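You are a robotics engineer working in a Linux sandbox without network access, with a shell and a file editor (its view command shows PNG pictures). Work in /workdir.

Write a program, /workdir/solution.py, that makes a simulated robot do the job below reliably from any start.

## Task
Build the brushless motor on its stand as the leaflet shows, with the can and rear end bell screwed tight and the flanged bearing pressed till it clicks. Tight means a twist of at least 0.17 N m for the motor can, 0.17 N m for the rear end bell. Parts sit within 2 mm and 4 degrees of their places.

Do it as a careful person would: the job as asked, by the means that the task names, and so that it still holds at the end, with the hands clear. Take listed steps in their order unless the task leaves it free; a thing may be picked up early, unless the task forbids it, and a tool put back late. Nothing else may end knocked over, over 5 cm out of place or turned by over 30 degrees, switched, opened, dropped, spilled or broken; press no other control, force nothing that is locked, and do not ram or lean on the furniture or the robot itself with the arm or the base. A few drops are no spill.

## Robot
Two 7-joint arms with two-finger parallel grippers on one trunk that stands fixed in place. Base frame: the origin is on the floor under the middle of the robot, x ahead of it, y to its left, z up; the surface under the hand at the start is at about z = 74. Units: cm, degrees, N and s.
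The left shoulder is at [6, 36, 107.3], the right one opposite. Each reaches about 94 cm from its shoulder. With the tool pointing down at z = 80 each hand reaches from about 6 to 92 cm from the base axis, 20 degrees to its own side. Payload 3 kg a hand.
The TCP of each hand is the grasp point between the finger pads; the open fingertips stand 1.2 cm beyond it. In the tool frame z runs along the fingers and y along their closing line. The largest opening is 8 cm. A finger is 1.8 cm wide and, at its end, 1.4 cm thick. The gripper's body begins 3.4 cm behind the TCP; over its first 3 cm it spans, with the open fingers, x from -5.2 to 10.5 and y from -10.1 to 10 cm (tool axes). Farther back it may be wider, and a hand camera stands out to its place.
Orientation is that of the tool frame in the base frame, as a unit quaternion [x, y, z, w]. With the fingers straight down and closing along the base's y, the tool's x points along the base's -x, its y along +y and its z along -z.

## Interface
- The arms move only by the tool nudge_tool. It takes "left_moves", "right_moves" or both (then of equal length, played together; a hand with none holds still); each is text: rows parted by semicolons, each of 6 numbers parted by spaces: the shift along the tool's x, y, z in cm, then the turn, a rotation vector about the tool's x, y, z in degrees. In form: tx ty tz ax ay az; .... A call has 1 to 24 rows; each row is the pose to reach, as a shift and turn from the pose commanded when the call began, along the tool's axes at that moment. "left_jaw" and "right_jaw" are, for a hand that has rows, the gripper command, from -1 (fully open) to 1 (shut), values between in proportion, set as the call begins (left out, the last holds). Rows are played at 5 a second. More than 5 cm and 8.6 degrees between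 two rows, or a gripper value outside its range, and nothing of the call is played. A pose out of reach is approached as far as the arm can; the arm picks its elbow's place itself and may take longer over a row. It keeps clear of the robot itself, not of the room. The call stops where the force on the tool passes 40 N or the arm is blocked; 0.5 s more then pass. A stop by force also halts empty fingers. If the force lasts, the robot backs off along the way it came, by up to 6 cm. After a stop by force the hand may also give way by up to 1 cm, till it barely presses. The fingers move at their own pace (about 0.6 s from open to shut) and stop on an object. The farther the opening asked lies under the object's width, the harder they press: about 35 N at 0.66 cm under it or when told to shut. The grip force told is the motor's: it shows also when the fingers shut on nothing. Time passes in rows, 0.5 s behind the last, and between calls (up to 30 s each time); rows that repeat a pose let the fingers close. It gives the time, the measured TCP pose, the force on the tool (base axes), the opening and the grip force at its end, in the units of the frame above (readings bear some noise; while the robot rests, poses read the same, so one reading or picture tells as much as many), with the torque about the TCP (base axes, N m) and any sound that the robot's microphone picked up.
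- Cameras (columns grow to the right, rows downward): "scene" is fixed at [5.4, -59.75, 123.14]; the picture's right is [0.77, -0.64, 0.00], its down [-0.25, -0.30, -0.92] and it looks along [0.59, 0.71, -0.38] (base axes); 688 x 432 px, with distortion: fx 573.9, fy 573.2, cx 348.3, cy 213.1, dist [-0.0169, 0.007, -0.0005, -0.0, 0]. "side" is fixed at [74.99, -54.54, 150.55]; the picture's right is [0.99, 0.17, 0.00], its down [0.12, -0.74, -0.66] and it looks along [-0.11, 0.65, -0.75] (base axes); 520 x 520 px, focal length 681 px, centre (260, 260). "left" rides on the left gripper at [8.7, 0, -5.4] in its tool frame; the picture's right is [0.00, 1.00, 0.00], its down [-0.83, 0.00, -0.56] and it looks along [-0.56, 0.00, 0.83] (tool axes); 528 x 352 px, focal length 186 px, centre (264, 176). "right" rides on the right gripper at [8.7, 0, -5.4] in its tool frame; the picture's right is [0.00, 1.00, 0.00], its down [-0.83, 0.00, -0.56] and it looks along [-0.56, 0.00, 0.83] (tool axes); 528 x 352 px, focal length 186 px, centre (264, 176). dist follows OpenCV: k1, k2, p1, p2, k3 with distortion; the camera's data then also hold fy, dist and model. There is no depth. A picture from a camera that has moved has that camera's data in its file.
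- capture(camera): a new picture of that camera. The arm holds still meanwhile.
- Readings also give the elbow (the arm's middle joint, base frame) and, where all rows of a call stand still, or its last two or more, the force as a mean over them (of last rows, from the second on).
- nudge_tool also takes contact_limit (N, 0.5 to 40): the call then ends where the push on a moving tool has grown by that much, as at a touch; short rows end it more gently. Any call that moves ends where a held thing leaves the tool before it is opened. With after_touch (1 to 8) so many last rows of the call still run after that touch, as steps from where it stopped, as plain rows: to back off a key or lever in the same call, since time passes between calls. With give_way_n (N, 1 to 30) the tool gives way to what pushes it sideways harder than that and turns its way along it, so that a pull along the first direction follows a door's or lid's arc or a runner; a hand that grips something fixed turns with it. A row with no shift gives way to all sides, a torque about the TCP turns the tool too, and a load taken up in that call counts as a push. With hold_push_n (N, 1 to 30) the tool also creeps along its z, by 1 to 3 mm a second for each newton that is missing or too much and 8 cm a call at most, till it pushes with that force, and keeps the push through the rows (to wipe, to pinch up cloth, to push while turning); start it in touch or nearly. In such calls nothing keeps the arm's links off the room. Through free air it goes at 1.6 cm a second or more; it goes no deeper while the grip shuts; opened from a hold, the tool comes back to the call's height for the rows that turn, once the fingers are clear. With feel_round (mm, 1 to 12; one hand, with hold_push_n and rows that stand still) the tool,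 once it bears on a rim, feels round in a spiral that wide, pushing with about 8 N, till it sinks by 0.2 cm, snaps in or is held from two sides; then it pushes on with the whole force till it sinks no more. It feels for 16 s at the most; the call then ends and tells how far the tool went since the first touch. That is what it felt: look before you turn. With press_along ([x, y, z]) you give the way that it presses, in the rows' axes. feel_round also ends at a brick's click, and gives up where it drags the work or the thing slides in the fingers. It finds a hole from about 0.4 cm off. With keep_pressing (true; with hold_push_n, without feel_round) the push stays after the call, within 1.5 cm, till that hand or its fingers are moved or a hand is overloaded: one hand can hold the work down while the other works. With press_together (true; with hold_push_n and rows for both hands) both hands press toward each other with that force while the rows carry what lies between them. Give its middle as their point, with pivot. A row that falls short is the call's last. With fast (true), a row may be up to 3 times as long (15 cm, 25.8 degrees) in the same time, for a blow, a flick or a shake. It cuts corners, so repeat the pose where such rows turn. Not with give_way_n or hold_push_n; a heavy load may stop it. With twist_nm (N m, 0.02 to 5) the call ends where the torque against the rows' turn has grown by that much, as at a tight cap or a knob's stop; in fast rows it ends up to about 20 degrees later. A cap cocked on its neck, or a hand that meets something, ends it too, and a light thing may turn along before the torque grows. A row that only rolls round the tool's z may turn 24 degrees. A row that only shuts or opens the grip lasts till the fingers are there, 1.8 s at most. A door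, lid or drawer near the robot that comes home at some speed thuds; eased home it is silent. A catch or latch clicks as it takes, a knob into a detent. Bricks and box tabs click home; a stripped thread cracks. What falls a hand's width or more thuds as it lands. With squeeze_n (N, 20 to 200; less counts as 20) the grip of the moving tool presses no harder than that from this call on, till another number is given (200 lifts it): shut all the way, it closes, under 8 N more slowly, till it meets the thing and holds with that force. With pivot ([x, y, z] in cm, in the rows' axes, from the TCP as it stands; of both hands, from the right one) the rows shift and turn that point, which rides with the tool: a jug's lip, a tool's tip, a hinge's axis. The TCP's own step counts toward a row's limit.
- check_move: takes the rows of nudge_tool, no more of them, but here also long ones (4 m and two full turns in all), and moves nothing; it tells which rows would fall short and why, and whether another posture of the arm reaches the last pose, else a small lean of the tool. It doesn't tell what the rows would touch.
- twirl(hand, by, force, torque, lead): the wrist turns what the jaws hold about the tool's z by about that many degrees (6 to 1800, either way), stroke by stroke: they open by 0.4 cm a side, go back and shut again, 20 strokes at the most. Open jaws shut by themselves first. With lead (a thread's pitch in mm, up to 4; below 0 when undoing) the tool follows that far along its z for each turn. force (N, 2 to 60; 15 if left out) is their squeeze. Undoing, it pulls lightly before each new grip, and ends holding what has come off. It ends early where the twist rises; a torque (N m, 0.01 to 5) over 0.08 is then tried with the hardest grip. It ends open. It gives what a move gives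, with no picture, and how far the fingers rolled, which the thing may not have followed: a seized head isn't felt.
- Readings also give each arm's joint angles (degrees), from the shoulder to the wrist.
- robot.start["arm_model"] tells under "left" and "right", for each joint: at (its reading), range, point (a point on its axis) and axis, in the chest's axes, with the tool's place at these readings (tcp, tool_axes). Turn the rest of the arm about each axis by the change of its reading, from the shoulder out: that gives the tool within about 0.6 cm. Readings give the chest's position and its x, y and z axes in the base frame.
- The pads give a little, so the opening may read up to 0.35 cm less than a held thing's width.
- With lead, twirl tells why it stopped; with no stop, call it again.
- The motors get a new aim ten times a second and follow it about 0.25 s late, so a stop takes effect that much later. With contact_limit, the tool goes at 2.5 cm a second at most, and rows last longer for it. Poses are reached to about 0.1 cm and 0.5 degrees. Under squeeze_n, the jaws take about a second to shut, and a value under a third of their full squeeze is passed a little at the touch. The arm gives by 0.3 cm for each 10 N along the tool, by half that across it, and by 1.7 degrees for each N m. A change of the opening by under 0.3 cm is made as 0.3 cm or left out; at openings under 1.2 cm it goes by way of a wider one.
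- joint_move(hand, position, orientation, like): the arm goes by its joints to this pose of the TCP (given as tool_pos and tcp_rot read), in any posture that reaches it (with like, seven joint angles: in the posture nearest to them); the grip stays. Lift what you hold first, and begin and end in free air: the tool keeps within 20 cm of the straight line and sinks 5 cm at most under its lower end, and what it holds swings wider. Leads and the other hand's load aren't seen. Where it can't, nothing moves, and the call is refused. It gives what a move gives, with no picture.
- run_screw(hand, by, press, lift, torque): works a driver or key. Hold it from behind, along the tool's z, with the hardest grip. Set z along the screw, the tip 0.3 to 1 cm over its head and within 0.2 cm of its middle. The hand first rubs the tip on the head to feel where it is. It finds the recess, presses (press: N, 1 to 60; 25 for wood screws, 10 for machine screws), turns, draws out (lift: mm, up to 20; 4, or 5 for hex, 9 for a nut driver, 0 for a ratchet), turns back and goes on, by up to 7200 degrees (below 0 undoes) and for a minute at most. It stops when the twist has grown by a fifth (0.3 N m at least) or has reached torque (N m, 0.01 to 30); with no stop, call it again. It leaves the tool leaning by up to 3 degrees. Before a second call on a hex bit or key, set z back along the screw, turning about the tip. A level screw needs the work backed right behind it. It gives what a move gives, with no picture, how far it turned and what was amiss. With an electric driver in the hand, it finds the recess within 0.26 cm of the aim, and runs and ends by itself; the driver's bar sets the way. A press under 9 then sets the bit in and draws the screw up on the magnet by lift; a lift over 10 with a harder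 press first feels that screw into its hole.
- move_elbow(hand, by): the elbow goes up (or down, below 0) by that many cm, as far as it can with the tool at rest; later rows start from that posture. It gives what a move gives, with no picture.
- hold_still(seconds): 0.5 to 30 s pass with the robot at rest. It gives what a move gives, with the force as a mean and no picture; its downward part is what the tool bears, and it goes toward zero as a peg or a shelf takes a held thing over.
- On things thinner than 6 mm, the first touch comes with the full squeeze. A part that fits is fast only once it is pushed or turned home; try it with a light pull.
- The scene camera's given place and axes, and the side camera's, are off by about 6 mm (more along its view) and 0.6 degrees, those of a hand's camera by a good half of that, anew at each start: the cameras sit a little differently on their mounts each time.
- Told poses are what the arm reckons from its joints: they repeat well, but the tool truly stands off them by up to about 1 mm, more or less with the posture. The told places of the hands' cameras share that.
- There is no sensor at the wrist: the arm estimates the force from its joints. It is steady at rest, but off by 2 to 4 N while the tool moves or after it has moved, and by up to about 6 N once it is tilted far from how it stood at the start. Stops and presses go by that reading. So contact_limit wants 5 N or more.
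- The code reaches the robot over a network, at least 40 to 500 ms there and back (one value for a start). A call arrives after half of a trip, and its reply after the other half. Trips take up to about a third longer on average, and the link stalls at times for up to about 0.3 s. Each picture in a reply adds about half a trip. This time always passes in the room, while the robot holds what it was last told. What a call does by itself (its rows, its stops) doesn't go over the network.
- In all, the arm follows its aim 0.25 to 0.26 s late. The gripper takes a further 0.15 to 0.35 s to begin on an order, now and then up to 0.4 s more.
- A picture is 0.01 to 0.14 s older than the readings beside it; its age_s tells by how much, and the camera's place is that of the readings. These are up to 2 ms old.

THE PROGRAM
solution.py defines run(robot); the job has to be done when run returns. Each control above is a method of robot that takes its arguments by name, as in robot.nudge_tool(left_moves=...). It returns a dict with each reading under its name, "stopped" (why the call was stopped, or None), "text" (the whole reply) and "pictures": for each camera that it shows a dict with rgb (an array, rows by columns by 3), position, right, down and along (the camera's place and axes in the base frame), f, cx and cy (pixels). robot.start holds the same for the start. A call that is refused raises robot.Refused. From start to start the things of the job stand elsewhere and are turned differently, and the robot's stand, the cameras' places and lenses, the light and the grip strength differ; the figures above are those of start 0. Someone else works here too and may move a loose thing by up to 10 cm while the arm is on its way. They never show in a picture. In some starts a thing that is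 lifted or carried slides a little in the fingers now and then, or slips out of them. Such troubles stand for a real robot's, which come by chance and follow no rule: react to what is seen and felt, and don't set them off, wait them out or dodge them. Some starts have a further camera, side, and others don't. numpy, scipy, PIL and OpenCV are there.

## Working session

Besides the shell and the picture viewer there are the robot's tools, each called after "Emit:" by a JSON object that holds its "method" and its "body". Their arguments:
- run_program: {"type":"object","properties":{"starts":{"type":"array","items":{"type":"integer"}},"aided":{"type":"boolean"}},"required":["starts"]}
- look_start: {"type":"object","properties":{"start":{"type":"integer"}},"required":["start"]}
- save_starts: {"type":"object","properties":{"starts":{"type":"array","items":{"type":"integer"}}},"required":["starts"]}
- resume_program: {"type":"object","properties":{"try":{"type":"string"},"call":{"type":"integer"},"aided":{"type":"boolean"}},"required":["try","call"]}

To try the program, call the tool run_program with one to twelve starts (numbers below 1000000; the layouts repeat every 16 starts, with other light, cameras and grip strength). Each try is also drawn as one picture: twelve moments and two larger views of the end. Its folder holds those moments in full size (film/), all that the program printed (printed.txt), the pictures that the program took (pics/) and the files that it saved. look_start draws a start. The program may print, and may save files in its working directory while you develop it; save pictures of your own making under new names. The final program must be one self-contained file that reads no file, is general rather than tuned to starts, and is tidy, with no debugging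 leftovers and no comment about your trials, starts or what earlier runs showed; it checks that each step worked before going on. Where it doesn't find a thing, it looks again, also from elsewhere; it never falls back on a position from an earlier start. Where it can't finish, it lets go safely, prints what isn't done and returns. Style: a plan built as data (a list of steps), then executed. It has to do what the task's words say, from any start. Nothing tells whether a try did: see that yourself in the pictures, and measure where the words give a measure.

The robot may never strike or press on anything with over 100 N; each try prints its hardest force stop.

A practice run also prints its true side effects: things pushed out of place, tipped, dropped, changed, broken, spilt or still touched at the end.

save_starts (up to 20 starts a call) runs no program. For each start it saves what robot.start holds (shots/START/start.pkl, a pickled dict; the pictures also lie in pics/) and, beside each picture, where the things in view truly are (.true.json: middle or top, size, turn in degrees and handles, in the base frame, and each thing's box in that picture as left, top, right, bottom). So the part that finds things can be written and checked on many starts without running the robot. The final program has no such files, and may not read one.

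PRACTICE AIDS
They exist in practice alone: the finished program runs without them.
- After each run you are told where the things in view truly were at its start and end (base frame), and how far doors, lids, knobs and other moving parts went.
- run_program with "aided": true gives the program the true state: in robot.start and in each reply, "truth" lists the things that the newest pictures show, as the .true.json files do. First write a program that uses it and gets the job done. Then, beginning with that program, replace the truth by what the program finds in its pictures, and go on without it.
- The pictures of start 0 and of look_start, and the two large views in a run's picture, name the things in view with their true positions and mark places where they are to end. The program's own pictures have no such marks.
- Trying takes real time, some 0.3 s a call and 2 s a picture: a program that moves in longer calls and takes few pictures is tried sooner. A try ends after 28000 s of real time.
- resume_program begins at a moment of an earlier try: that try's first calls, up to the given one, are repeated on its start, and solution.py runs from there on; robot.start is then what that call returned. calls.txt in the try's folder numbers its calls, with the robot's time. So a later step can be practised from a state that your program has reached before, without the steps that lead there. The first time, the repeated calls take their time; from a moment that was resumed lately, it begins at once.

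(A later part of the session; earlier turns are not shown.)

```bash
cd /workdir/dev; cat src/10_geometry.py src/20_things.py
```

```text
"""Build the brushless motor on its stand.

The hand cameras find every part by fitting simple solid models to the
pictures.  The job itself is the list of steps in PLAN, which run() works
through, checking each step before it goes on.  Units: cm, degrees, N.
"""
import functools
import itertools
from dataclasses import dataclass, replace

import cv2
import numpy as np
from scipy.sparse.csgraph import dijkstra
from scipy.spatial import ConvexHull
from scipy.spatial.transform import Rotation

# ---------------------------------------------------------------- poses

FAR = 1e3
X, Y, UP = np.eye(3)


def unit(vectors):
    return vectors / (np.linalg.norm(vectors, axis=-1, keepdims=True) + 1e-12)


def turn(vector):
    """Rotation matrix of a rotation vector in degrees."""
    return Rotation.from_rotvec(np.array(vector, float), degrees=True).as_matrix()


def turn_of(matrix):
    return Rotation.from_matrix(matrix).as_rotvec(degrees=True)


def swing(start, end):
    """Rotation vector of the shortest turn from one direction to another."""
    return unit(np.cross(start, end)) * angle_between(start, end)[..., None]


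def angle_between(first, second):
    return np.degrees(np.arccos(np.clip((unit(first) * unit(second)).sum(-1), -1, 1)))


def heading(vectors):
    return np.degrees(np.arctan2(vectors[..., 1], vectors[..., 0]))


def wrapped(angle, period=360):
    return (angle + period / 2) % period - period / 2


def frame(position=(0, 0, 0), rotation=np.eye(3)):
    """A pose, or a stack of poses."""
    pose = np.tile(np.eye(4), (*np.broadcast_shapes(np.shape(position)[:-1], rotation.shape[:-2]), 1, 1))
    pose[..., :3, :3], pose[..., :3, 3] = rotation, position
    return pose


def spun(yaws):
    """Rotations about the upright."""
    return turn(np.multiply.outer(yaws, UP))


def inverse(poses):
    return np.linalg.inv(poses)


def shifted(pose, shift):
    return frame(pose[..., :3, 3] + shift, pose[..., :3, :3])


def uprighted(pose):
    """The pose turned about its origin by the least that brings its z straight up."""
    return frame(pose[:3, 3], turn(swing(pose[:3, 2], UP)) @ pose[:3, :3])


def placed(poses, points):
    """Points of a frame (or of each of a stack of frames) in the frame above it."""
    return points @ np.swapaxes(poses[..., :3, :3], -1, -2) + poses[..., None, :3, 3]


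def twisted(pose, twist):
    """A pose shifted (cm) and turned (degrees) along its own axes."""
    return pose @ frame(twist[:3], turn(twist[3:]))


def twist_between(start, end):
    step = inverse(start) @ end
    return np.concatenate([step[:3, 3], turn_of(step[:3, :3])])


def grid(*axes):
    return np.array(list(itertools.product(*axes)), float)


# ---------------------------------------------------------------- shapes

@dataclass
class Solid:
    """An upright prism.  A section is (radius, half length, half width):
    what a circle and a rectangle have in common.  The inner one is hollow."""
    material: str
    low: float
    high: float
    outer: tuple
    inner: tuple = (0, 0, 0)
    middle: tuple = (0, 0)


def disc(radius):
    return (radius, FAR, FAR)


def ring(material, low, high, radius, bore=0):
    return Solid(material, low, high, disc(radius), disc(bore))


def box(material, xs, ys, zs):
    return Solid(material, *zs, (FAR, np.ptp(xs) / 2, np.ptp(ys) / 2), middle=(np.mean(xs), np.mean(ys)))


def outline(section, spacing):
    """Points round a section, its corners among them."""
    radius, length, width = section
    corner = np.arctan2(width, length)
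    count = max(24, 4 * int(2 * min(radius, max(length, width)) / spacing))
    angles = np.linspace(0, 2 * np.pi, count, endpoint=False) + 0.01
    angles = np.sort(np.r_[angles, corner, np.pi - corner, np.pi + corner, 2 * np.pi - corner])
    rays = np.c_[np.cos(angles), np.sin(angles)]
    return rays * np.minimum(radius, (np.array([length, width]) / np.abs(rays)).min(1))[:, None]


def section_gap(sections, flat):
    """Signed distance of points [N, S, 2] from S sections."""
    over = np.abs(flat) - sections[:, 1:]
    to_box = np.linalg.norm(np.maximum(over, 0), axis=-1) + np.minimum(over.max(-1), 0)
    return np.maximum(np.linalg.norm(flat, axis=-1) - sections[:, 0], to_box)


def section_span(sections, origins, rays):
    """Where N rays enter and leave S sections; they miss where they enter last."""
    square = (rays[:, :2] ** 2).sum(1)[:, None]
    along = rays[:, :2] @ origins.T
    root = np.sqrt(np.maximum(along ** 2 - square * ((origins ** 2).sum(1) - sections[:, 0] ** 2), 0))
    enter, leave = (-along - root) / square, (-along + root) / square
    for axis in (0, 1):
        middle = -origins[:, axis] / rays[:, axis, None]
        half = sections[:, 1 + axis] / np.abs(rays[:, axis, None])
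        enter, leave = np.maximum(enter, middle - half), np.minimum(leave, middle + half)
    return enter, leave


class Shape:
    """A rigid thing made of solids, sampled for drawing, fitting and clearance."""

    def __init__(self, *solids, spacing=0.3):
        self.solids, self.spacing = solids, spacing
        self.low, self.high, self.outer, self.inner, self.middle = (
            np.array([getattr(solid, key) for solid in solids], float)
            for key in ("low", "high", "outer", "inner", "middle"))
        self.materials = np.array([MATERIALS.index(solid.material) for solid in solids])
        self.rims = [(outline(section, spacing) + solid.middle, solid)
                     for solid in solids for section in (solid.outer, solid.inner) if min(section) > 0]
        self.skin, self.normals, self.paint = self._sample_skin()
        self.bottom, self.top = self.low.min(), self.high.max()
        self.radius = max(np.linalg.norm(rim, axis=1).max() for rim, _ in self.rims)
        self.extent = np.hypot(self.radius, max(-self.bottom, self.top))
        self.brinks = np.concatenate([np.c_[rim, np.full(len(rim), height)]
                                      for rim, solid in self.rims for height in (solid.low, solid.high)])
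        self.hull = np.concatenate([points[np.unique((points / 0.6).round(), axis=0, return_index=True)[1]]
                                    for points in (self.brinks, self.skin)])

    def _sample_skin(self):
        """Evenly spread surface points that face outward, with normals and materials."""
        points, normals, paint = [], [], []
        for solid, material in zip(self.solids, self.materials):
            rim = outline(solid.outer, self.spacing)
            edge = np.roll(rim, -1, 0) - np.roll(rim, 1, 0)
            outward = unit(np.c_[edge[:, 1], -edge[:, 0], np.zeros(len(rim))])
            layers = max(1, round((solid.high - solid.low) / self.spacing))
            heights = solid.low + (solid.high - solid.low) * (np.arange(layers) + 0.5) / layers
            faces = [(rim, height, outward) for height in heights]
            cap = grid(*(np.linspace(-half, half, 2 + int(2 * half / self.spacing)) for half in 0.97 * rim.max(0)))
            inside = section_gap(np.array([solid.outer, solid.inner]), cap[:, None])
            cap = cap[(inside[:, 0] < 0) & (inside[:, 1] > 0)]
            faces += [(cap, solid.low, -UP), (cap, solid.high, UP)]
            for flat, height, normal in faces:
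                points.append(np.c_[flat + solid.middle, np.full(len(flat), height)])
                normals.append(np.broadcast_to(normal, points[-1].shape))
                paint.append(np.full(len(flat), material))
        points, normals, paint = (np.concatenate(rows) for rows in (points, normals, paint))
        bare = self.gap(points + 0.04 * normals, hollow=True) > 0
        return points[bare], normals[bare], paint[bare]

    def gap(self, points, hollow=False):
        """Signed distance of points from the shape."""
        flat = points[:, None, :2] - self.middle
        side = section_gap(self.outer, flat)
        if hollow:
            side = np.maximum(side, np.where(self.inner[:, 0] > 0, -section_gap(self.inner, flat), -FAR))
        end = np.maximum(self.low - points[:, 2:], points[:, 2:] - self.high)
        return (np.hypot(np.maximum(side, 0), np.maximum(end, 0)) + np.minimum(np.maximum(side, end), 0)).min(1)

    def cast(self, origin, rays):
        """Depth and material of what rays from one point hit first (FAR for a miss)."""
        rays = np.where(np.abs(rays) < 1e-9, 1e-9, rays)
        ends = (np.array([self.low, self.high])[:, None] - origin[2]) / rays[:, 2:]
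        enter, leave = section_span(self.outer, origin[:2] - self.middle, rays)
        enter, leave = np.maximum(enter, ends.min(0)), np.minimum(leave, ends.max(0))
        bore_in, bore_out = section_span(self.inner, origin[:2] - self.middle, rays)
        depth = np.where((bore_in < enter) & (enter < bore_out), bore_out, enter)
        depth = np.where((depth < leave) & (depth > 0), depth, FAR)
        return depth.min(1), self.materials[depth.argmin(1)]

    def edges(self, eye):
        """Points and directions of the rims, and of the sides as they stand out from the eye."""
        points, directions = [], []
        for rim, solid in self.rims:
            before, after = unit(rim - np.roll(rim, 1, 0)), unit(np.roll(rim, -1, 0) - rim)
            smooth = (before * after).sum(1) > 0.9
            for height in (solid.low, solid.high):
                points.append(np.c_[rim, np.full(len(rim), height)][smooth])
                directions.append(np.c_[before + after, np.zeros(len(rim))][smooth])
            sight, ahead = rim - eye[:2], solid.middle - eye[:2]
            bearing = np.arctan2(sight @ (-ahead[1], ahead[0]), sight @ ahead)
            heights = np.arange(solid.low + self.spacing / 2, solid.high - self.spacing / 4, self.spacing)
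            for corner in rim[[bearing.argmin(), bearing.argmax()]]:
                points.append(np.c_[np.tile(corner, (len(heights), 1)), heights])
                directions.append(np.tile(UP, (len(heights), 1)))
        return np.concatenate(points), np.concatenate(directions)


# ---------------------------------------------------------------- the things

# Material: hue and its latitude (degrees), range of saturation and range of brightness after
# white balance, and for the plain ones a tone (how light they are beside each other).
COLOURS = {
    "other": (0, 180, 1, 2, 0, 300, 0.5),
    "table": (120, 22, 0.05, 0.14, 45, 160, 0),
    "board": (180, 20, 0.045, 0.11, 85, 220, 1),
    "paper": (0, 180, -1, 0.04, 100, 300, 1),
    "steel": (0, 180, -1, 0.05, 65, 300, 0.5),
    "dark": (0, 180, -1, 0.16, 0, 90, -1),
    "black": (0, 180, -1, 0.12, 0, 45, -2),
    "red": (-34, 11, 0.25, 1, 15, 220, None),
    "gold": (16, 12, 0.12, 1, 30, 260, None),
    "shaded gold": (16, 16, 0.12, 1, 15, 260, None),
    "blue": (187, 14, 0.22, 1, 20, 220, None),
    "copper": (-13, 11, 0.15, 1, 25, 220, None),
    "orange": (-9, 14, 0.06, 1, 45, 220, None),
    "green": (107, 16, 0.16, 1, 15, 130, -0.7),
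    "teal": (140, 22, 0.035, 1, 45, 220, None),
}
MATERIALS = list(COLOURS)
PALE = ("green", "teal")

SHAPES = {
    "stand": Shape(
        Solid("dark", -1.9, -0.68, (5.64, 4.52, 3.81)),
        Solid("dark", -0.68, 1.3, (FAR, 2.82, 2.47), disc(0.65)),
        Solid("dark", 1.3, 1.85, (FAR, 2.82, 2.47), (FAR, 2.57, 2.17)),
        ring("black", -0.68, 1.29, 0.65, 0.63)),
    "bore": Shape(ring("dark", 1.2, 1.302, 1.4, 0.65), ring("black", -0.68, 1.3, 0.651, 0.62), spacing=0.1),
    "front bell": Shape(
        Solid("red", -0.8, 0.07, (2.48, FAR, 2.08), disc(0.5)),
        ring("steel", 0.12, 0.72, 2.09, 2.03),
        ring("red", 0.07, 0.37, 2.03, 0.5),
        ring("red", 0.37, 0.8, 2.03, 1.15), spacing=0.2),
    "large bearing": Shape(
        ring("steel", -0.35, 0.35, 1.1, 0.93),
        ring("orange", -0.35, 0.35, 0.93, 0.56),
        ring("steel", -0.35, 0.35, 0.56, 0.39),
        ring("black", -0.34, 0.34, 0.39, 0.38), spacing=0.12),
    "rotor": Shape(
        ring("steel", -5, 4.97, 0.38),
        ring("dark", -1.25, 2.46, 1.12),
        ring("gold", 2.46, 3.81, 0.78), spacing=0.2),
    "stator": Shape(
        ring("dark", -1.8, 1.8, 1.98, 1.27),
        ring("copper", 1.8, 2.2, 1.93, 1.3), ring("copper", 2.2, 2.33, 1.78, 1.38),
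        ring("copper", -2.2, -1.8, 1.93, 1.3), ring("copper", -2.33, -2.2, 1.78, 1.38), spacing=0.25),
    "can": Shape(
        ring("blue", -3.15, 2.39, 2.47, 2.15),
        ring("blue", 2.34, 2.39, 2.2, 1.95),
        ring("steel", 2.44, 2.95, 2.03, 1.98),
        ring("blue", 2.39, 3.15, 1.98, 1.29)),
    "sensor board": Shape(
        ring("green", -0.25, -0.08, 1.99, 0.86),
        ring("black", -0.08, 0.24, 1.13, 0.86),
        ring("dark", 0.24, 0.25, 1.13, 0.86), spacing=0.2),
    "rear bell": Shape(
        ring("gold", -0.87, 0.35, 2.48, 2.1), ring("shaded gold", -0.85, 0.35, 2.1, 2.09),
        ring("shaded gold", 0.33, 0.35, 2.09, 0.45),
        ring("gold", 0.35, 0.61, 2.48, 0.45),
        ring("gold", 0.61, 0.87, 2.48, 0.85), spacing=0.25),
    "flanged bearing": Shape(
        ring("steel", -0.35, 0.35, 0.8, 0.7), ring("steel", 0.2, 0.35, 0.95, 0.8),
        ring("teal", -0.35, 0.35, 0.7, 0.48),
        ring("steel", -0.35, 0.35, 0.48, 0.385),
        ring("black", -0.34, 0.34, 0.385, 0.375), spacing=0.1),
    "board": Shape(Solid("board", -0.02, 0, (24.9, 14, 21)), Solid("dark", -3, -0.02, (24.9, 14, 21)), spacing=1.0),
    "table": Shape(box("table", (-60, 60), (-70, 70), (-3, 0)), spacing=10),
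    "resting arm": Shape(box("other", (-28, 28), (-15, 15), (0, 50)), spacing=10),
    "leaflet": Shape(box("paper", (-0.1, 20), (-22, 22), (-0.3, 31)), spacing=3),
}

# The materials that give each thing away, in the order in which they are sought.
MARKS = {
    "can": ["blue"], "front bell": ["red"], "rear bell": ["gold"], "stator": ["copper"],
    "stand": ["dark"], "rotor": ["dark"], "sensor board": ["green"],
    "large bearing": ["orange", "steel"], "flanged bearing": ["teal", "steel"],
}
VIVID = ("can", "front bell", "rear bell", "stator")
KEYED = ("stand", "front bell")
REVERSIBLE = ("stator", "large bearing")
FLAT = ("front bell", "sensor board", "rear bell", "flanged bearing")

# The parts that can lie on their sides: their widths, and the heights at which each width can be held.
LONG = {"can": {5.0: (-2.2, 0, 2.2)}, "stator": {4.0: (-1.5, 0, 1.5)}, "rotor": {2.26: (0, 1.2), 0.76: (-4, -2.6, 4.6)}}

# The board's pegs: how high each holds its part, its own height and its radius.
PEGS = {"large bearing": (0.6, 0.6, 0.75), "flanged bearing": (0.6, 0.6, 0.7),
        "sensor board": (0.9, 0.9, 1.2), "rotor": (0, 2.4, 0.75)}


def opening_for(width):
    return min(width + 1.8, WIDEST)


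@dataclass(frozen=True)
class Part:
    """How a part is held and where it goes.  Heights are along its axis, from its middle."""
    width: float        # between the fingers
    squeeze: float
    grip: float         # height of the TCP when it is held end on
    waist: float = 0    # height of the TCP when it is held aslant
    onto: str = ""      # what centres it
    entry: float = 0    # height over its seat at which it first meets something
    seat: float = 0     # height of its middle over the stand's when it has been set on
    run: float = 0      # how much farther it goes when it is screwed or pressed home
    dip: float = 0      # how much lower the fingers go for a thin part, unless they touch what it lies on

    @property
    def opening(self):
        return opening_for(self.width)


PARTS = {
    "stand": Part(4.95, 60, 1.2),
    "front bell": Part(4.18, 25, 1.45, onto="stand", entry=0.6, seat=2.1),
    "large bearing": Part(2.2, 20, 1.2, onto="front bell", entry=0.4, seat=2.85),
    "rotor": Part(2.26, 30, 2.2, 1.2, onto="large bearing", entry=3.3, seat=4.9),
    "stator": Part(4.0, 30, 1.8, 0.5, onto="rotor", entry=4.5, seat=5.3),
    "can": Part(5.0, 35, 2.05, 1.2, onto="stator", entry=5.2, seat=5.65, run=0.3),
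    "sensor board": Part(4.0, 20, 1.15, onto="can", entry=1.4, seat=8.75, dip=0.3),
    "rear bell": Part(5.0, 30, 0.7, onto="can", entry=0.8, seat=9.1, run=0.3),
    "flanged bearing": Part(1.9, 20, 1.2, onto="rear bell", entry=0.4, seat=9.85, run=0.1),
}

TABLE_LEVEL, BOARD_LEVEL = 74.0, 74.8
WORK_AREA = ((25, 100), (-45, 55))
LEAFLET_LEAN = 30
FINGERTIP, WIDEST = 1.25, 8.0
BOARD_COLOUR, FINGER_COLOUR = (115, 128, 142), (105, 108, 107)


@functools.cache
def hand_shape(opening):
    """The room that a hand takes up, in its tool frame."""
    fingers = [box("other", (-half, half), (side * opening / 2, side * (opening / 2 + thickness)), zs)
               for side in (-1, 1) for half, thickness, zs in ((0.9, 1.4, (-1, FINGERTIP)), (1.05, 2.7, (-3.4, -1)))]
    return Shape(*fingers,
                 box("other", (-2.4, 2.4), (-10.4, 10.4), (-6, -3.3)), box("other", (-3.4, 3.4), (-10.6, 10.6), (-10, -6)),
                 box("other", (-5.5, -2.4), (-2.5, 2.5), (-9.5, -4.2)), box("other", (7.5, 11.4), (-1.5, 1.5), (-8.4, -4.2)),
                 box("other", (2.4, 8.5), (-1, 1), (-11, -6.2)),
                 ring("other", -15.5, -10, 8.5), ring("other", -30, -15.5, 7), spacing=3)


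def finger_shapes(opening):
    """The pads of a hand, and what else of it stands in its camera's view."""
    pads, rest = [], [box("other", (-2.2, 2.1), (-10.2, 10.2), (-6, -3.5))]
    for side in (-1, 1):
        def across(inner, outer):
            return side * (opening / 2 + inner), side * (opening / 2 + outer)
        pads.append(box("black", (-0.88, 0.88), across(0.25, 0.935), (-0.57, 0.925)))
        rest += [box("black", (-0.89, 0.89), across(-0.05, 0.25), (-0.58, 0.935)),
                 box("steel", (-0.87, 0.87), across(0.935, 1.35), (-0.62, 0.915)),
                 box("steel", (-0.87, 0.87), across(1.0, 2.0), (-1.7, -0.62)),
                 box("other", (-1.05, 1.05), across(1.3, 2.6), (-2.6, -1.4)),
                 box("other", (-1.1, 1.1), across(0.9, 2.9), (-3.5, -2.6))]
    return Shape(*pads, spacing=0.15), Shape(*rest, spacing=3)


@dataclass(eq=False)
class Body:
    """A thing in the room."""
    name: str
    shape: Shape
    pose: np.ndarray

    @property
    def centre(self):
        return self.pose[:3, 3]

    @property
    def axis(self):
        return self.pose[:3, 2]

    def copy(self):
        return replace(self)

    def gap(self, points):
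        return self.shape.gap(placed(inverse(self.pose), points))

    @property
    def foot(self):
        return placed(self.pose, self.shape.brinks)[:, 2].min()

    @property
    def crown(self):
        return placed(self.pose, self.shape.brinks)[:, 2].max()


def carry(group, pose):
    """Bring the first body of a group to a pose, and the others along with it."""
    move = pose @ inverse(group[0].pose)
    for body in group:
        body.pose = move @ body.pose
```

```bash
cd /workdir/dev; cat src/30_vision.py src/40_arm.py
```

```text
# ---------------------------------------------------------------- pictures

MOUNT = frame((8.655, 0, -5.29), turn(-34.26 * Y) @ turn(90 * UP))
LEAST_AGREEMENT = 0.3
BOARD_DOUBT = (1, 1, 0.05, 0.05, 0.05, 3)
CHROMA = np.array([[1, 0, -1], np.array([-1, 2, -1]) / np.sqrt(3)])


def ramp(values, start, width):
    return np.clip(0.5 + (values - start) / width, 0, 1)


def contrast(first, second):
    """The colour direction in which one material exceeds another, stronger for the pale ones."""
    def tint(material):
        hue, latitude = COLOURS[material][:2]
        direction = np.array([np.cos(np.radians(hue)), np.sin(np.radians(hue))]) @ CHROMA / np.sqrt(2)
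        return direction * (latitude < 180) * (1.6 if material in PALE else 1)
    if {first, second} == {"gold", "shaded gold"}:
        return np.full(3, 0.25 if first == "gold" else -0.25)
    tones = [COLOURS[material][-1] for material in (first, second)]
    if None in tones:
        return tint(first) * (tones[0] is None) - tint(second) * (tones[1] is None)
    if abs(tones[0] - tones[1]) > 0.6:
        return np.full(3, 0.25 * np.sign(tones[0] - tones[1])) + tint(first) * (first in PALE) - tint(second) * (second in PALE)
    return tint(first) - tint(second)


CONTRAST = np.array([[contrast(first, second) for second in MATERIALS] for first in MATERIALS])


class Camera:
    """What has been learned about a hand camera: how far off its mount it sits, and its white balance."""
    doubt = (0.25, 0.25, 0.6, 0.3, 0.3, 0.3)

    def __init__(self):
        self.error = np.zeros(6)
        self.gain = np.ones(3, np.float32)


def camera_pose(picture):
    axes = np.stack([picture["right"], picture["down"], picture["along"]], 1)
    return frame(picture["position"], Rotation.from_matrix(axes).as_matrix())


class View:
    """One picture of a hand camera; its own error is that of the arm's reckoning."""
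    doubt = (0.025, 0.025, 0.025, 0.04, 0.04, 0.04)

    def __init__(self, picture, camera, opening, load=None):
        self.camera, self.rgb = camera, picture["rgb"]
        self.told = camera_pose(picture)
        self.tool = self.told @ inverse(MOUNT)
        self.focal, self.middle = picture["f"], np.array([picture["cx"], picture["cy"]]) - 0.5
        self.size = np.array(self.rgb.shape[1::-1])
        self.pads, self.fingers = (Body("hand", shape, self.tool) for shape in finger_shapes(opening))
        self.load = load and load.copy()
        self.hand = [self.pads, self.fingers] + ([self.load] if load else [])
        self.error = np.zeros(6)
        self.update()

    def update(self):
        """Take in what has been learned about the camera's place."""
        truly = twisted(self.told, self.error)
        self.pads.pose = self.fingers.pose = truly @ inverse(MOUNT)
        self.pose = twisted(truly, self.camera.error)
        self.eye = self.pose[:3, 3]

    def project(self, points):
        local = (points - self.eye) @ self.pose[:3, :3]
        depth = local[..., 2]
        return self.middle + self.focal * local[..., :2] / np.maximum(depth, 0.1)[..., None], depth

    def rays(self, pixels):
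        return np.c_[(pixels - self.middle) / self.focal, np.ones(len(pixels))] @ self.pose[:3, :3].T

    def ground(self, pixels, height):
        rays = self.rays(pixels)
        return self.eye + rays * ((height - self.eye[2]) / np.minimum(rays[:, 2], -1e-3))[:, None]

    def within(self, pixels, margin=0):
        return ((pixels >= margin) & (pixels <= self.size - 1 - margin)).all(-1)

    def cast(self, pixels, bodies):
        """Depth, material and number of the body that each pixel would show."""
        rays = self.rays(pixels)
        depth, material, owner = np.full(len(rays), FAR), np.zeros(len(rays), int), np.full(len(rays), -1)
        for number, body in enumerate(bodies):
            miss = np.linalg.norm(np.cross(unit(rays), body.centre - self.eye), axis=1)
            near = np.flatnonzero(miss < body.shape.extent)
            if len(near):
                axes = body.pose[:3, :3]
                hit, paint = body.shape.cast((self.eye - body.centre) @ axes, rays[near] @ axes)
                front = hit < depth[near]
                depth[near[front]], material[near[front]], owner[near[front]] = hit[front], paint[front], number
        return depth, material, owner

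    def colour_at(self, points):
        """The usual colour of those of the points that are in the picture."""
        pixels = self.project(points)[0]
        column, row = np.clip(pixels.round(), 0, self.size - 1)[self.within(pixels)].astype(int).T
        return np.median(self.rgb[row, column], 0)

    def balance_on_fingers(self):
        """A first white balance, from the grey of the wide open fingers."""
        spots = grid([1.05], [-5.4, -5.25, -5.1, 5.1, 5.25, 5.4], [-3, -2.9, -2.8])
        self.camera.gain = np.float32(FINGER_COLOUR / self.colour_at(placed(self.tool, spots)))

    def likeness(self):
        """How well each pixel matches each material, from 0 to 1: [material, row, column].
        The place of "other" is taken by the bare work top."""
        colour = cv2.GaussianBlur(self.rgb * self.camera.gain, (0, 0), 0.7) + 6
        light = colour.mean(2)
        chroma = colour @ CHROMA.T.astype(np.float32) / (3 * light[..., None])
        saturation, hue = cv2.cartToPolar(chroma[..., 0], chroma[..., 1], angleInDegrees=True)
        maps = {material: (ramp(-np.abs(wrapped(hue - centre)), -latitude, latitude / 2) if latitude < 180 else 1)
                * ramp(saturation, low, abs(low) / 2) * ramp(-saturation, -high, high / 2)
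                * ramp(light, dim, dim / 3 + 1) * ramp(-light, -bright, bright / 3)
                for material, (centre, latitude, low, high, dim, bright, _) in COLOURS.items()}
        maps["other"] = np.maximum(maps["table"], maps["board"])
        maps["dark"] *= 1 - maps["other"]
        return np.array(list(maps.values()), np.float16)

    def edge_offsets(self, body, others, reach):
        """Look for the body's edges within `reach` pixels of where its pose puts them.

        Gives the edge points, how their pixels move with them, how far off the
        picture has them, how much edge each stands for, and how clear it is there.
        """
        points, directions = body.shape.edges((self.eye - body.centre) @ body.pose[:3, :3])
        points, directions = placed(body.pose, points), unit(directions) @ body.pose[:3, :3].T
        pixels, depth = self.project(points)
        tangent = (self.project(points + 0.01 * directions)[0] - pixels) / 0.01
        normal = unit(tangent)[:, ::-1] * (1, -1)
        keep = np.flatnonzero(self.within(pixels, reach + 3) & (depth > 2))
        scene = [body] + [other for other in (*self.hand, *others) if other is not body]
        back, front = (self.cast(pixels[keep] + side * normal[keep], scene) for side in (-0.2, 0.2))
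        colour = CONTRAST[back[1], front[1]]
        nearest = np.minimum(back[0], front[0])
        own = np.where(back[0] < front[0], back[2], front[2]) == 0
        shows = own & (np.abs(nearest - depth[keep]) < 0.45) & colour.any(1)
        if body is not self.pads:
            for side in (-1.5, 1.5):
                hand = self.cast(pixels[keep] + side * normal[keep], self.hand[:2] if body is self.load else self.hand)[0]
                shows &= hand > depth[keep] + 3
        keep, colour = keep[shows], colour[shows]
        if not len(keep):
            return np.zeros((0, 3)), np.zeros((0, 3)), *np.zeros((3, 0))
        points, pixels, depth, normal = points[keep], pixels[keep], depth[keep], normal[keep]

        steps = np.arange(-round(2 * reach) - 4, round(2 * reach) + 5) / 2
        probes = (pixels[:, None] + steps[:, None] * normal[:, None]).astype(np.float32)
        profile = cv2.remap(self.rgb.astype(np.float32), probes, None, cv2.INTER_LINEAR) * self.camera.gain
        level = profile.mean((1, 2)) + 20
        profile = np.einsum("nsc,nc->ns", profile, colour) / level[:, None]
        drop = sum(weight * (profile[:, 3 - k:len(steps) - 3 - k] - profile[:, 3 + k:len(steps) - 3 + k])
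                   for k, weight in ((1, 0.4), (2, 0.4), (3, 0.2)))
        steps = steps[3:-3]
        best = 1 + (drop * np.exp(-0.4 * (steps / reach) ** 2))[:, 1:-1].argmax(1)
        before, peak, after = (drop[np.arange(len(drop)), best + k] for k in (-1, 0, 1))
        offset = steps[best] + np.clip(0.25 * (before - after) / np.minimum(before - 2 * peak + after, -1e-6), -0.5, 0.5)

        slope = np.c_[self.focal * normal, -((pixels - self.middle) * normal).sum(1)] / depth[:, None]
        length = np.minimum(np.linalg.norm(tangent[keep], axis=1) * body.shape.spacing, 2) / 2
        return points, slope @ self.pose[:3, :3].T, offset, length, np.clip(peak / 0.15, 0, 1) ** 2


def fit(views, free, others=(), axes=np.eye(3), reaches=(4, 3, 2, 1.5, 1.5), calibrate=False):
    """Move bodies till their edges lie on those in the pictures.

    `free` pairs each rigid group of bodies with the doubt of its present pose (cm and degrees
    along `axes`).  To calibrate, the cameras' mounts and the views' places are fitted too.
    """
    groups = [group for group, _ in free]
    bodies = [body for group in groups for body in group]
    scene = bodies + [body for body in others if body not in bodies]
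    eyes = list(dict.fromkeys(view.camera for view in views)) + list(views) if calibrate else []
    doubt = np.concatenate([doubt for _, doubt in free] + [eye.doubt for eye in eyes])
    moved = np.concatenate([np.zeros(6 * len(groups))] + [eye.error for eye in eyes])
    for reach in reaches:
        rows, offsets, weights = [], [], []
        for view in views:
            for body in bodies + [view.pads] * calibrate:
                points, slope, offset, length, clear = view.edge_offsets(body, scene, reach)
                row = np.zeros((len(points), len(groups + eyes), 6))
                for number, group in enumerate(groups):
                    if body in group:
                        row[:, number] = motion_rows(points - group[0].centre, slope, axes)
                for number, eye in enumerate(eyes, len(groups)):
                    if eye is view.camera or (eye is view and body is not view.pads):
                        row[:, number] = -motion_rows(points - view.eye, slope, view.pose[:3, :3])
                rows.append(row.reshape(len(points), len(doubt)))
                offsets.append(offset)
                weights.append(length * clear)
        rows, offsets, weights = (np.concatenate(column) for column in (rows, offsets, weights))
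        step = np.zeros(len(doubt))
        for _ in range(4):
            weighted = rows.T * (weights / (1 + ((offsets - rows @ step) / (0.3 * reach)) ** 2))
            step = np.linalg.solve(weighted @ rows + np.diag(doubt ** -2.0), weighted @ offsets - moved / doubt ** 2)
        moved += step
        for group, twist in zip(groups, step.reshape(-1, 6)):
            first = group[0]
            carry(group, frame(first.centre + axes @ twist[:3], turn(axes @ twist[3:]) @ first.pose[:3, :3]))
        for eye, error in zip(eyes, moved.reshape(-1, 6)[len(groups):]):
            eye.error = error.copy()
        for view in views:
            view.update()


def motion_rows(arms, slope, axes):
    """How far edge points move in the picture for a shift along and a turn about the axes."""
    return np.c_[slope @ axes, np.radians(np.cross(arms, slope)) @ axes]


def agreement(views, body, others=()):
    """The share of the body's edges that the pictures bear out, and how much edge they show."""
    found = total = 0
    for view in views:
        _, _, offset, length, clear = view.edge_offsets(body, others, 2)
        found += (length * np.sqrt(clear) * (np.abs(offset) < 1)).sum()
        total += length.sum()
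    return found / (total + 1e-9), total



# ---------------------------------------------------------------- the arms

DOWN = np.diag([-1.0, 1.0, -1.0])


class Trouble(Exception):
    """Something did not go as planned; the step is worth another attempt."""


def tool_pose(position, yaw=0, lean=(0, 0, 0)):
    return frame(position, turn(lean) @ spun(yaw) @ DOWN)


def attitude(poses):
    """The lean (a rotation vector) and the yaw of tool poses."""
    lean = swing(-UP, poses[..., :3, 2])
    return lean, heading(-(turn(-lean) @ poses[..., :3, :3])[..., 0])


def drawn_back(tools, distance):
    return tools @ frame((0, 0, -distance))


class Joints:
    """An arm's joints, to tell beforehand how easily it reaches a pose."""
    moving, girth = [0, 1, 3, 4, 5, 6], 8.5
    limits = np.array([(-150, 150), (-90, 92), (-90, 90), (46, 166), (-125, 125), (12, 168), (-197, 107)])
    easy = np.array([(-120, 120), (-70, 70), (-90, 90), (75, 150), (-80, 80), (35, 140), (-170, 80)])

    def __init__(self, start, name):
        model = start["arm_model"][name]
        chest = frame(start["chest position"], np.transpose(start["chest axes"]))
        self.at = np.array(model["at"])
        self.axes, self.points = unit(np.array(model["axis"])) @ chest[:3, :3].T, placed(chest, np.array(model["point"]))
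        self.home = chest @ frame(model["tcp"], np.transpose(model["tool_axes"]))
        self.shoulder = self.points[1]
        self.other_arm = Body("resting arm", SHAPES["resting arm"], frame((18, -41 * np.sign(self.shoulder[1]), 100)))
        self.roll_sense, self.middle_roll = np.sign(self.axes[6, 2]), np.mean(model["range"][6])
        self.middle_yaw = (attitude(self.home)[1] - self.bearing(self.home)
                           + self.roll_sense * (self.middle_roll - self.at[6]))

    def bearing(self, tools):
        return heading(tools[..., :3, 3] - self.shoulder)

    def spare_yaw(self, tools):
        """How far the tools are yawed from the middle of the wrist's range."""
        return wrapped(attitude(tools)[1] - self.bearing(tools) - self.middle_yaw)

    def yaw(self, tools):
        """Their yaws, counted so that the wrist can turn evenly from one to another."""
        return self.bearing(tools) + self.middle_yaw + self.spare_yaw(tools)

    def forward(self, angles):
        pose, axes, points = frame(np.zeros((len(angles), 3))), [], []
        for axis, point, change in zip(self.axes, self.points, (angles - self.at).T):
            axes.append(pose[:, :3, :3] @ axis)
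            points.append(placed(pose, point[None])[:, 0])
            rotation = turn(np.outer(change, axis))
            pose = pose @ frame(point - rotation @ point, rotation)
        return pose @ self.home, np.stack(axes, 1), np.stack(points, 1)

    def strain(self, tools, obstacles):
        """0 for a tool pose that is easy to reach, more near a joint's end, and infinite
        beyond it or where the wrist or the forearm would come up against something."""
        angles = np.tile([0.0, 25, 0, 100, 0, 55, 0], (len(tools), 1))
        angles[:, 0] = np.sign(self.axes[0, 2]) * self.bearing(tools)
        angles[:, 6] = self.middle_roll + self.roll_sense * self.spare_yaw(tools)
        for _ in range(16):
            pose, axes, points = self.forward(angles)
            miss = np.c_[tools[:, :3, 3] - pose[:, :3, 3], turn_of(tools[:, :3, :3] @ np.swapaxes(pose[:, :3, :3], 1, 2))]
            slopes = np.concatenate([np.radians(np.cross(axes, pose[:, None, :3, 3] - points)), axes], 2)[:, self.moving]
            step = np.linalg.solve(slopes @ np.swapaxes(slopes, 1, 2) + 0.002 * np.eye(6), slopes @ miss[..., None])[..., 0]
            angles[:, self.moving] += step / np.maximum(np.abs(step).max(1, keepdims=True) / 20, 1)
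        over = ((angles - np.clip(angles, *self.easy.T))[..., None] / (self.limits - self.easy + 1e-9)).max(2)
        links = np.concatenate([points[:, 5] + along * (points[:, 3] - points[:, 5]) + aside * axes[:, 5]
                                for along in (0, 0.2, 0.4, 0.6) for aside in (-9, 0, 9)] + [drawn_back(tools, 16)[:, :3, 3]])
        room = np.min([body.gap(links) for body in (*obstacles, self.other_arm)], 0).reshape(-1, len(tools)).min(0)
        return np.where((np.abs(miss).max(1) < 0.3) & (over.max(1) < 1) & (room > self.girth), (over ** 2).sum(1), np.inf)


class Arm:
    """One arm with its gripper and its camera."""

    def __init__(self, robot, name):
        self.robot, self.name = robot, name
        self.side = 1 if name == "left" else -1
        self.joints, self.camera = Joints(robot.start, name), Camera()
        self.rest, self.haven = tool_pose((40, 40 * self.side, 104)), (52, 18 * self.side)
        self.offsets, self.aim, self.mishaps = [], self.rest, []
        self.load = self.hold = self.errand = None
        self.heard, self.leaning = "", False
        self._read(robot.start)

    def _read(self, reply):
        def value(key):
            return np.array(reply[f"{self.name}_{key}"], float)
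        self.reading = frame(value("tool_pos"), Rotation.from_quat(value("tcp_rot")).as_matrix())
        self.force, self.moment, self.width = value("ft_force"), value("moment"), float(value("gripper_width"))
        self.angles = value("joint angles")
        self.heard += "".join(line for line in reply["text"].splitlines() if "heard" in line or "left the tool" in line)
        if self.load:
            self.load.pose = self.pose @ self.hold

    @property
    def pose(self):
        """The tool's pose, reckoned like the places of its camera."""
        return shifted(self.reading, np.median(self.offsets[-7:], 0) if self.offsets else 0)

    @property
    def at_work(self):
        return np.linalg.norm(self.pose[:3, 3] - self.rest[:3, 3]) > 3

    @property
    def holding(self):
        return self.width > 0.5 * self.errand.width and "left the tool" not in self.heard

    @property
    def clicked(self):
        return "snap" in self.heard or "click" in self.heard

    def meeting_pose(self, roll):
        """The tool's pose in front of the robot, where it points at the other hand."""
        return tool_pose((52, 0, 101), (roll - 20) * self.side, -90 * self.side * X)

    def misgivings(self, tools):
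        """How much has gone wrong before near each of these tool poses."""
        mishaps = np.reshape(self.mishaps, (-1, 1, 4, 4))
        apart = np.linalg.norm(tools[:, :3, 3] - mishaps[..., :3, 3], axis=2) / 10
        askew = np.linalg.norm(tools[:, :3, :3] - mishaps[..., :3, :3], axis=(2, 3))
        return np.exp(-apart ** 2 - askew ** 2).sum(0)

    def look(self):
        view = View(self.robot.capture(camera=self.name)["pictures"][self.name], self.camera, self.width, self.load)
        self.offsets.append(view.tool[:3, 3] - self.reading[:3, 3])
        return view

    def play(self, poses, jaw=None, **options):
        """Run through poses; gives why the arm stopped, or None."""
        self.aim = poses[-1]
        if jaw is not None:
            options[f"{self.name}_jaw"] = jaw
        for rows in np.array_split(poses, -(-len(poses) // 24)):
            text = "; ".join(" ".join(f"{value:.3f}" for value in twist_between(self.pose, row)) for row in rows)
            reply = self.robot.nudge_tool(**{f"{self.name}_moves": text}, **options)
            self._read(reply)
            if self.load and not self.holding:
                raise Trouble(f"the {self.load.name} slipped out of the fingers")
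            if "leant on" in reply["text"] and not self.leaning:
                self.leaning, self.errand = True, self.errand and self.errand.undone()
                raise Trouble(f"the {self.name} arm leant on something")
            self.leaning = "leant on" in reply["text"]
            if reply["stopped"] or "out of reach" in reply["text"]:
                return reply["stopped"] or "out of reach"
        return None

    def line(self, start, end, pace=3.0):
        """Poses from one pose to another, short enough to be rows."""
        ends = np.array([start, end])
        ends = np.c_[ends[:, :3, 3], attitude(ends)[0], self.joints.yaw(ends)]
        change = ends[1] - ends[0]
        count = 1 + int(max(np.linalg.norm(change[:3]) / pace, (np.linalg.norm(change[3:6]) + abs(change[6])) / 7.5))
        steps = np.linspace(*ends, count + 1)[1:]
        return tool_pose(steps[:, :3], steps[:, 6], steps[:, 3:6])

    def follow(self, poses, opening=None):
        """Go through free air."""
        goal = poses[-1]
        for _ in range(2):
            if self.play(np.r_[poses, [goal]], None if opening is None else 1 - 2 * opening / WIDEST):
                break
            if (np.abs(twist_between(self.pose, goal)) < (0.6, 0.6, 0.6, 4, 4, 4)).all():
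                return
            poses = self.line(self.pose, goal)
        raise Trouble(f"the {self.name} arm did not get where it was going")

    def move(self, goal, pace=3.0):
        self.follow(self.line(self.pose, goal, pace))

    def unwind(self):
        """At rest: undo the swivel that the upper arm has gathered on its ways."""
        if abs(self.angles[2]) > 15:
            self._read(self.robot.joint_move(
                hand=self.name, position=list(self.rest[:3, 3]), like=list(self.angles * (0, 1, 0, 1, 0, 1, 0)),
                orientation=list(Rotation.from_matrix(self.rest[:3, :3]).as_quat())))

    def settle(self, goal):
        """Come exactly to a pose close by."""
        for _ in range(3):
            miss = twist_between(self.pose, self.steady(goal))
            if np.linalg.norm(miss[:3]) < 0.06 and np.linalg.norm(miss[3:]) < 0.1:
                break
            self.move(self.steady(goal), 1)

    def steady(self, goal):
        """A goal without a turn too slight for the wrist to follow; the load's foot still gets to its place."""
        if np.linalg.norm(twist_between(self.pose, goal)[3:]) > 1:
            return goal
        foot = placed(self.hold, self.load.shape.bottom * UP[None]) if self.load else np.zeros((1, 3))
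        return shifted(self.pose, (placed(goal, foot) - placed(self.pose, foot))[0])

    def feel(self, goal, limit=6, pace=0.25):
        """Go slowly toward a pose; whether something was touched on the way."""
        return bool(self.play(self.line(self.pose, self.steady(goal), pace), contact_limit=limit))

    def feel_round(self, width):
        self.play(np.array([self.pose] * 3), hold_push_n=7, feel_round=width, press_along=list(-self.pose[2, :3]))

    def twist(self, angle, sink, torque):
        """Turn what is held clockwise; whether it has come up to the torque on the way."""
        share = np.linspace(0, 1, round(angle / 8) + 1)[1:]
        if not self.play(self.pose @ frame(np.outer(sink * share, UP), spun(angle * share)), twist_nm=0.7 * torque):
            return False
        for _ in range(12):
            if self.moment[2] > torque:
                return True
            self.play(self.pose @ frame(rotation=spun([2.5])))
        return False

    def take(self, body, errand):
        """Note that the fingers hold a body, which they have drawn to the middle between them."""
        hold = inverse(self.pose) @ body.pose
        hold[1, 3] = 0
        self.load, self.hold, self.errand, self.heard = body, hold, errand, ""

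    def shut(self, squeeze):
        self.play(self.pose[None], 1, squeeze_n=squeeze)

    def open(self, opening):
        self.load = None
        self.play(self.pose[None], 1 - 2 * opening / WIDEST)
```

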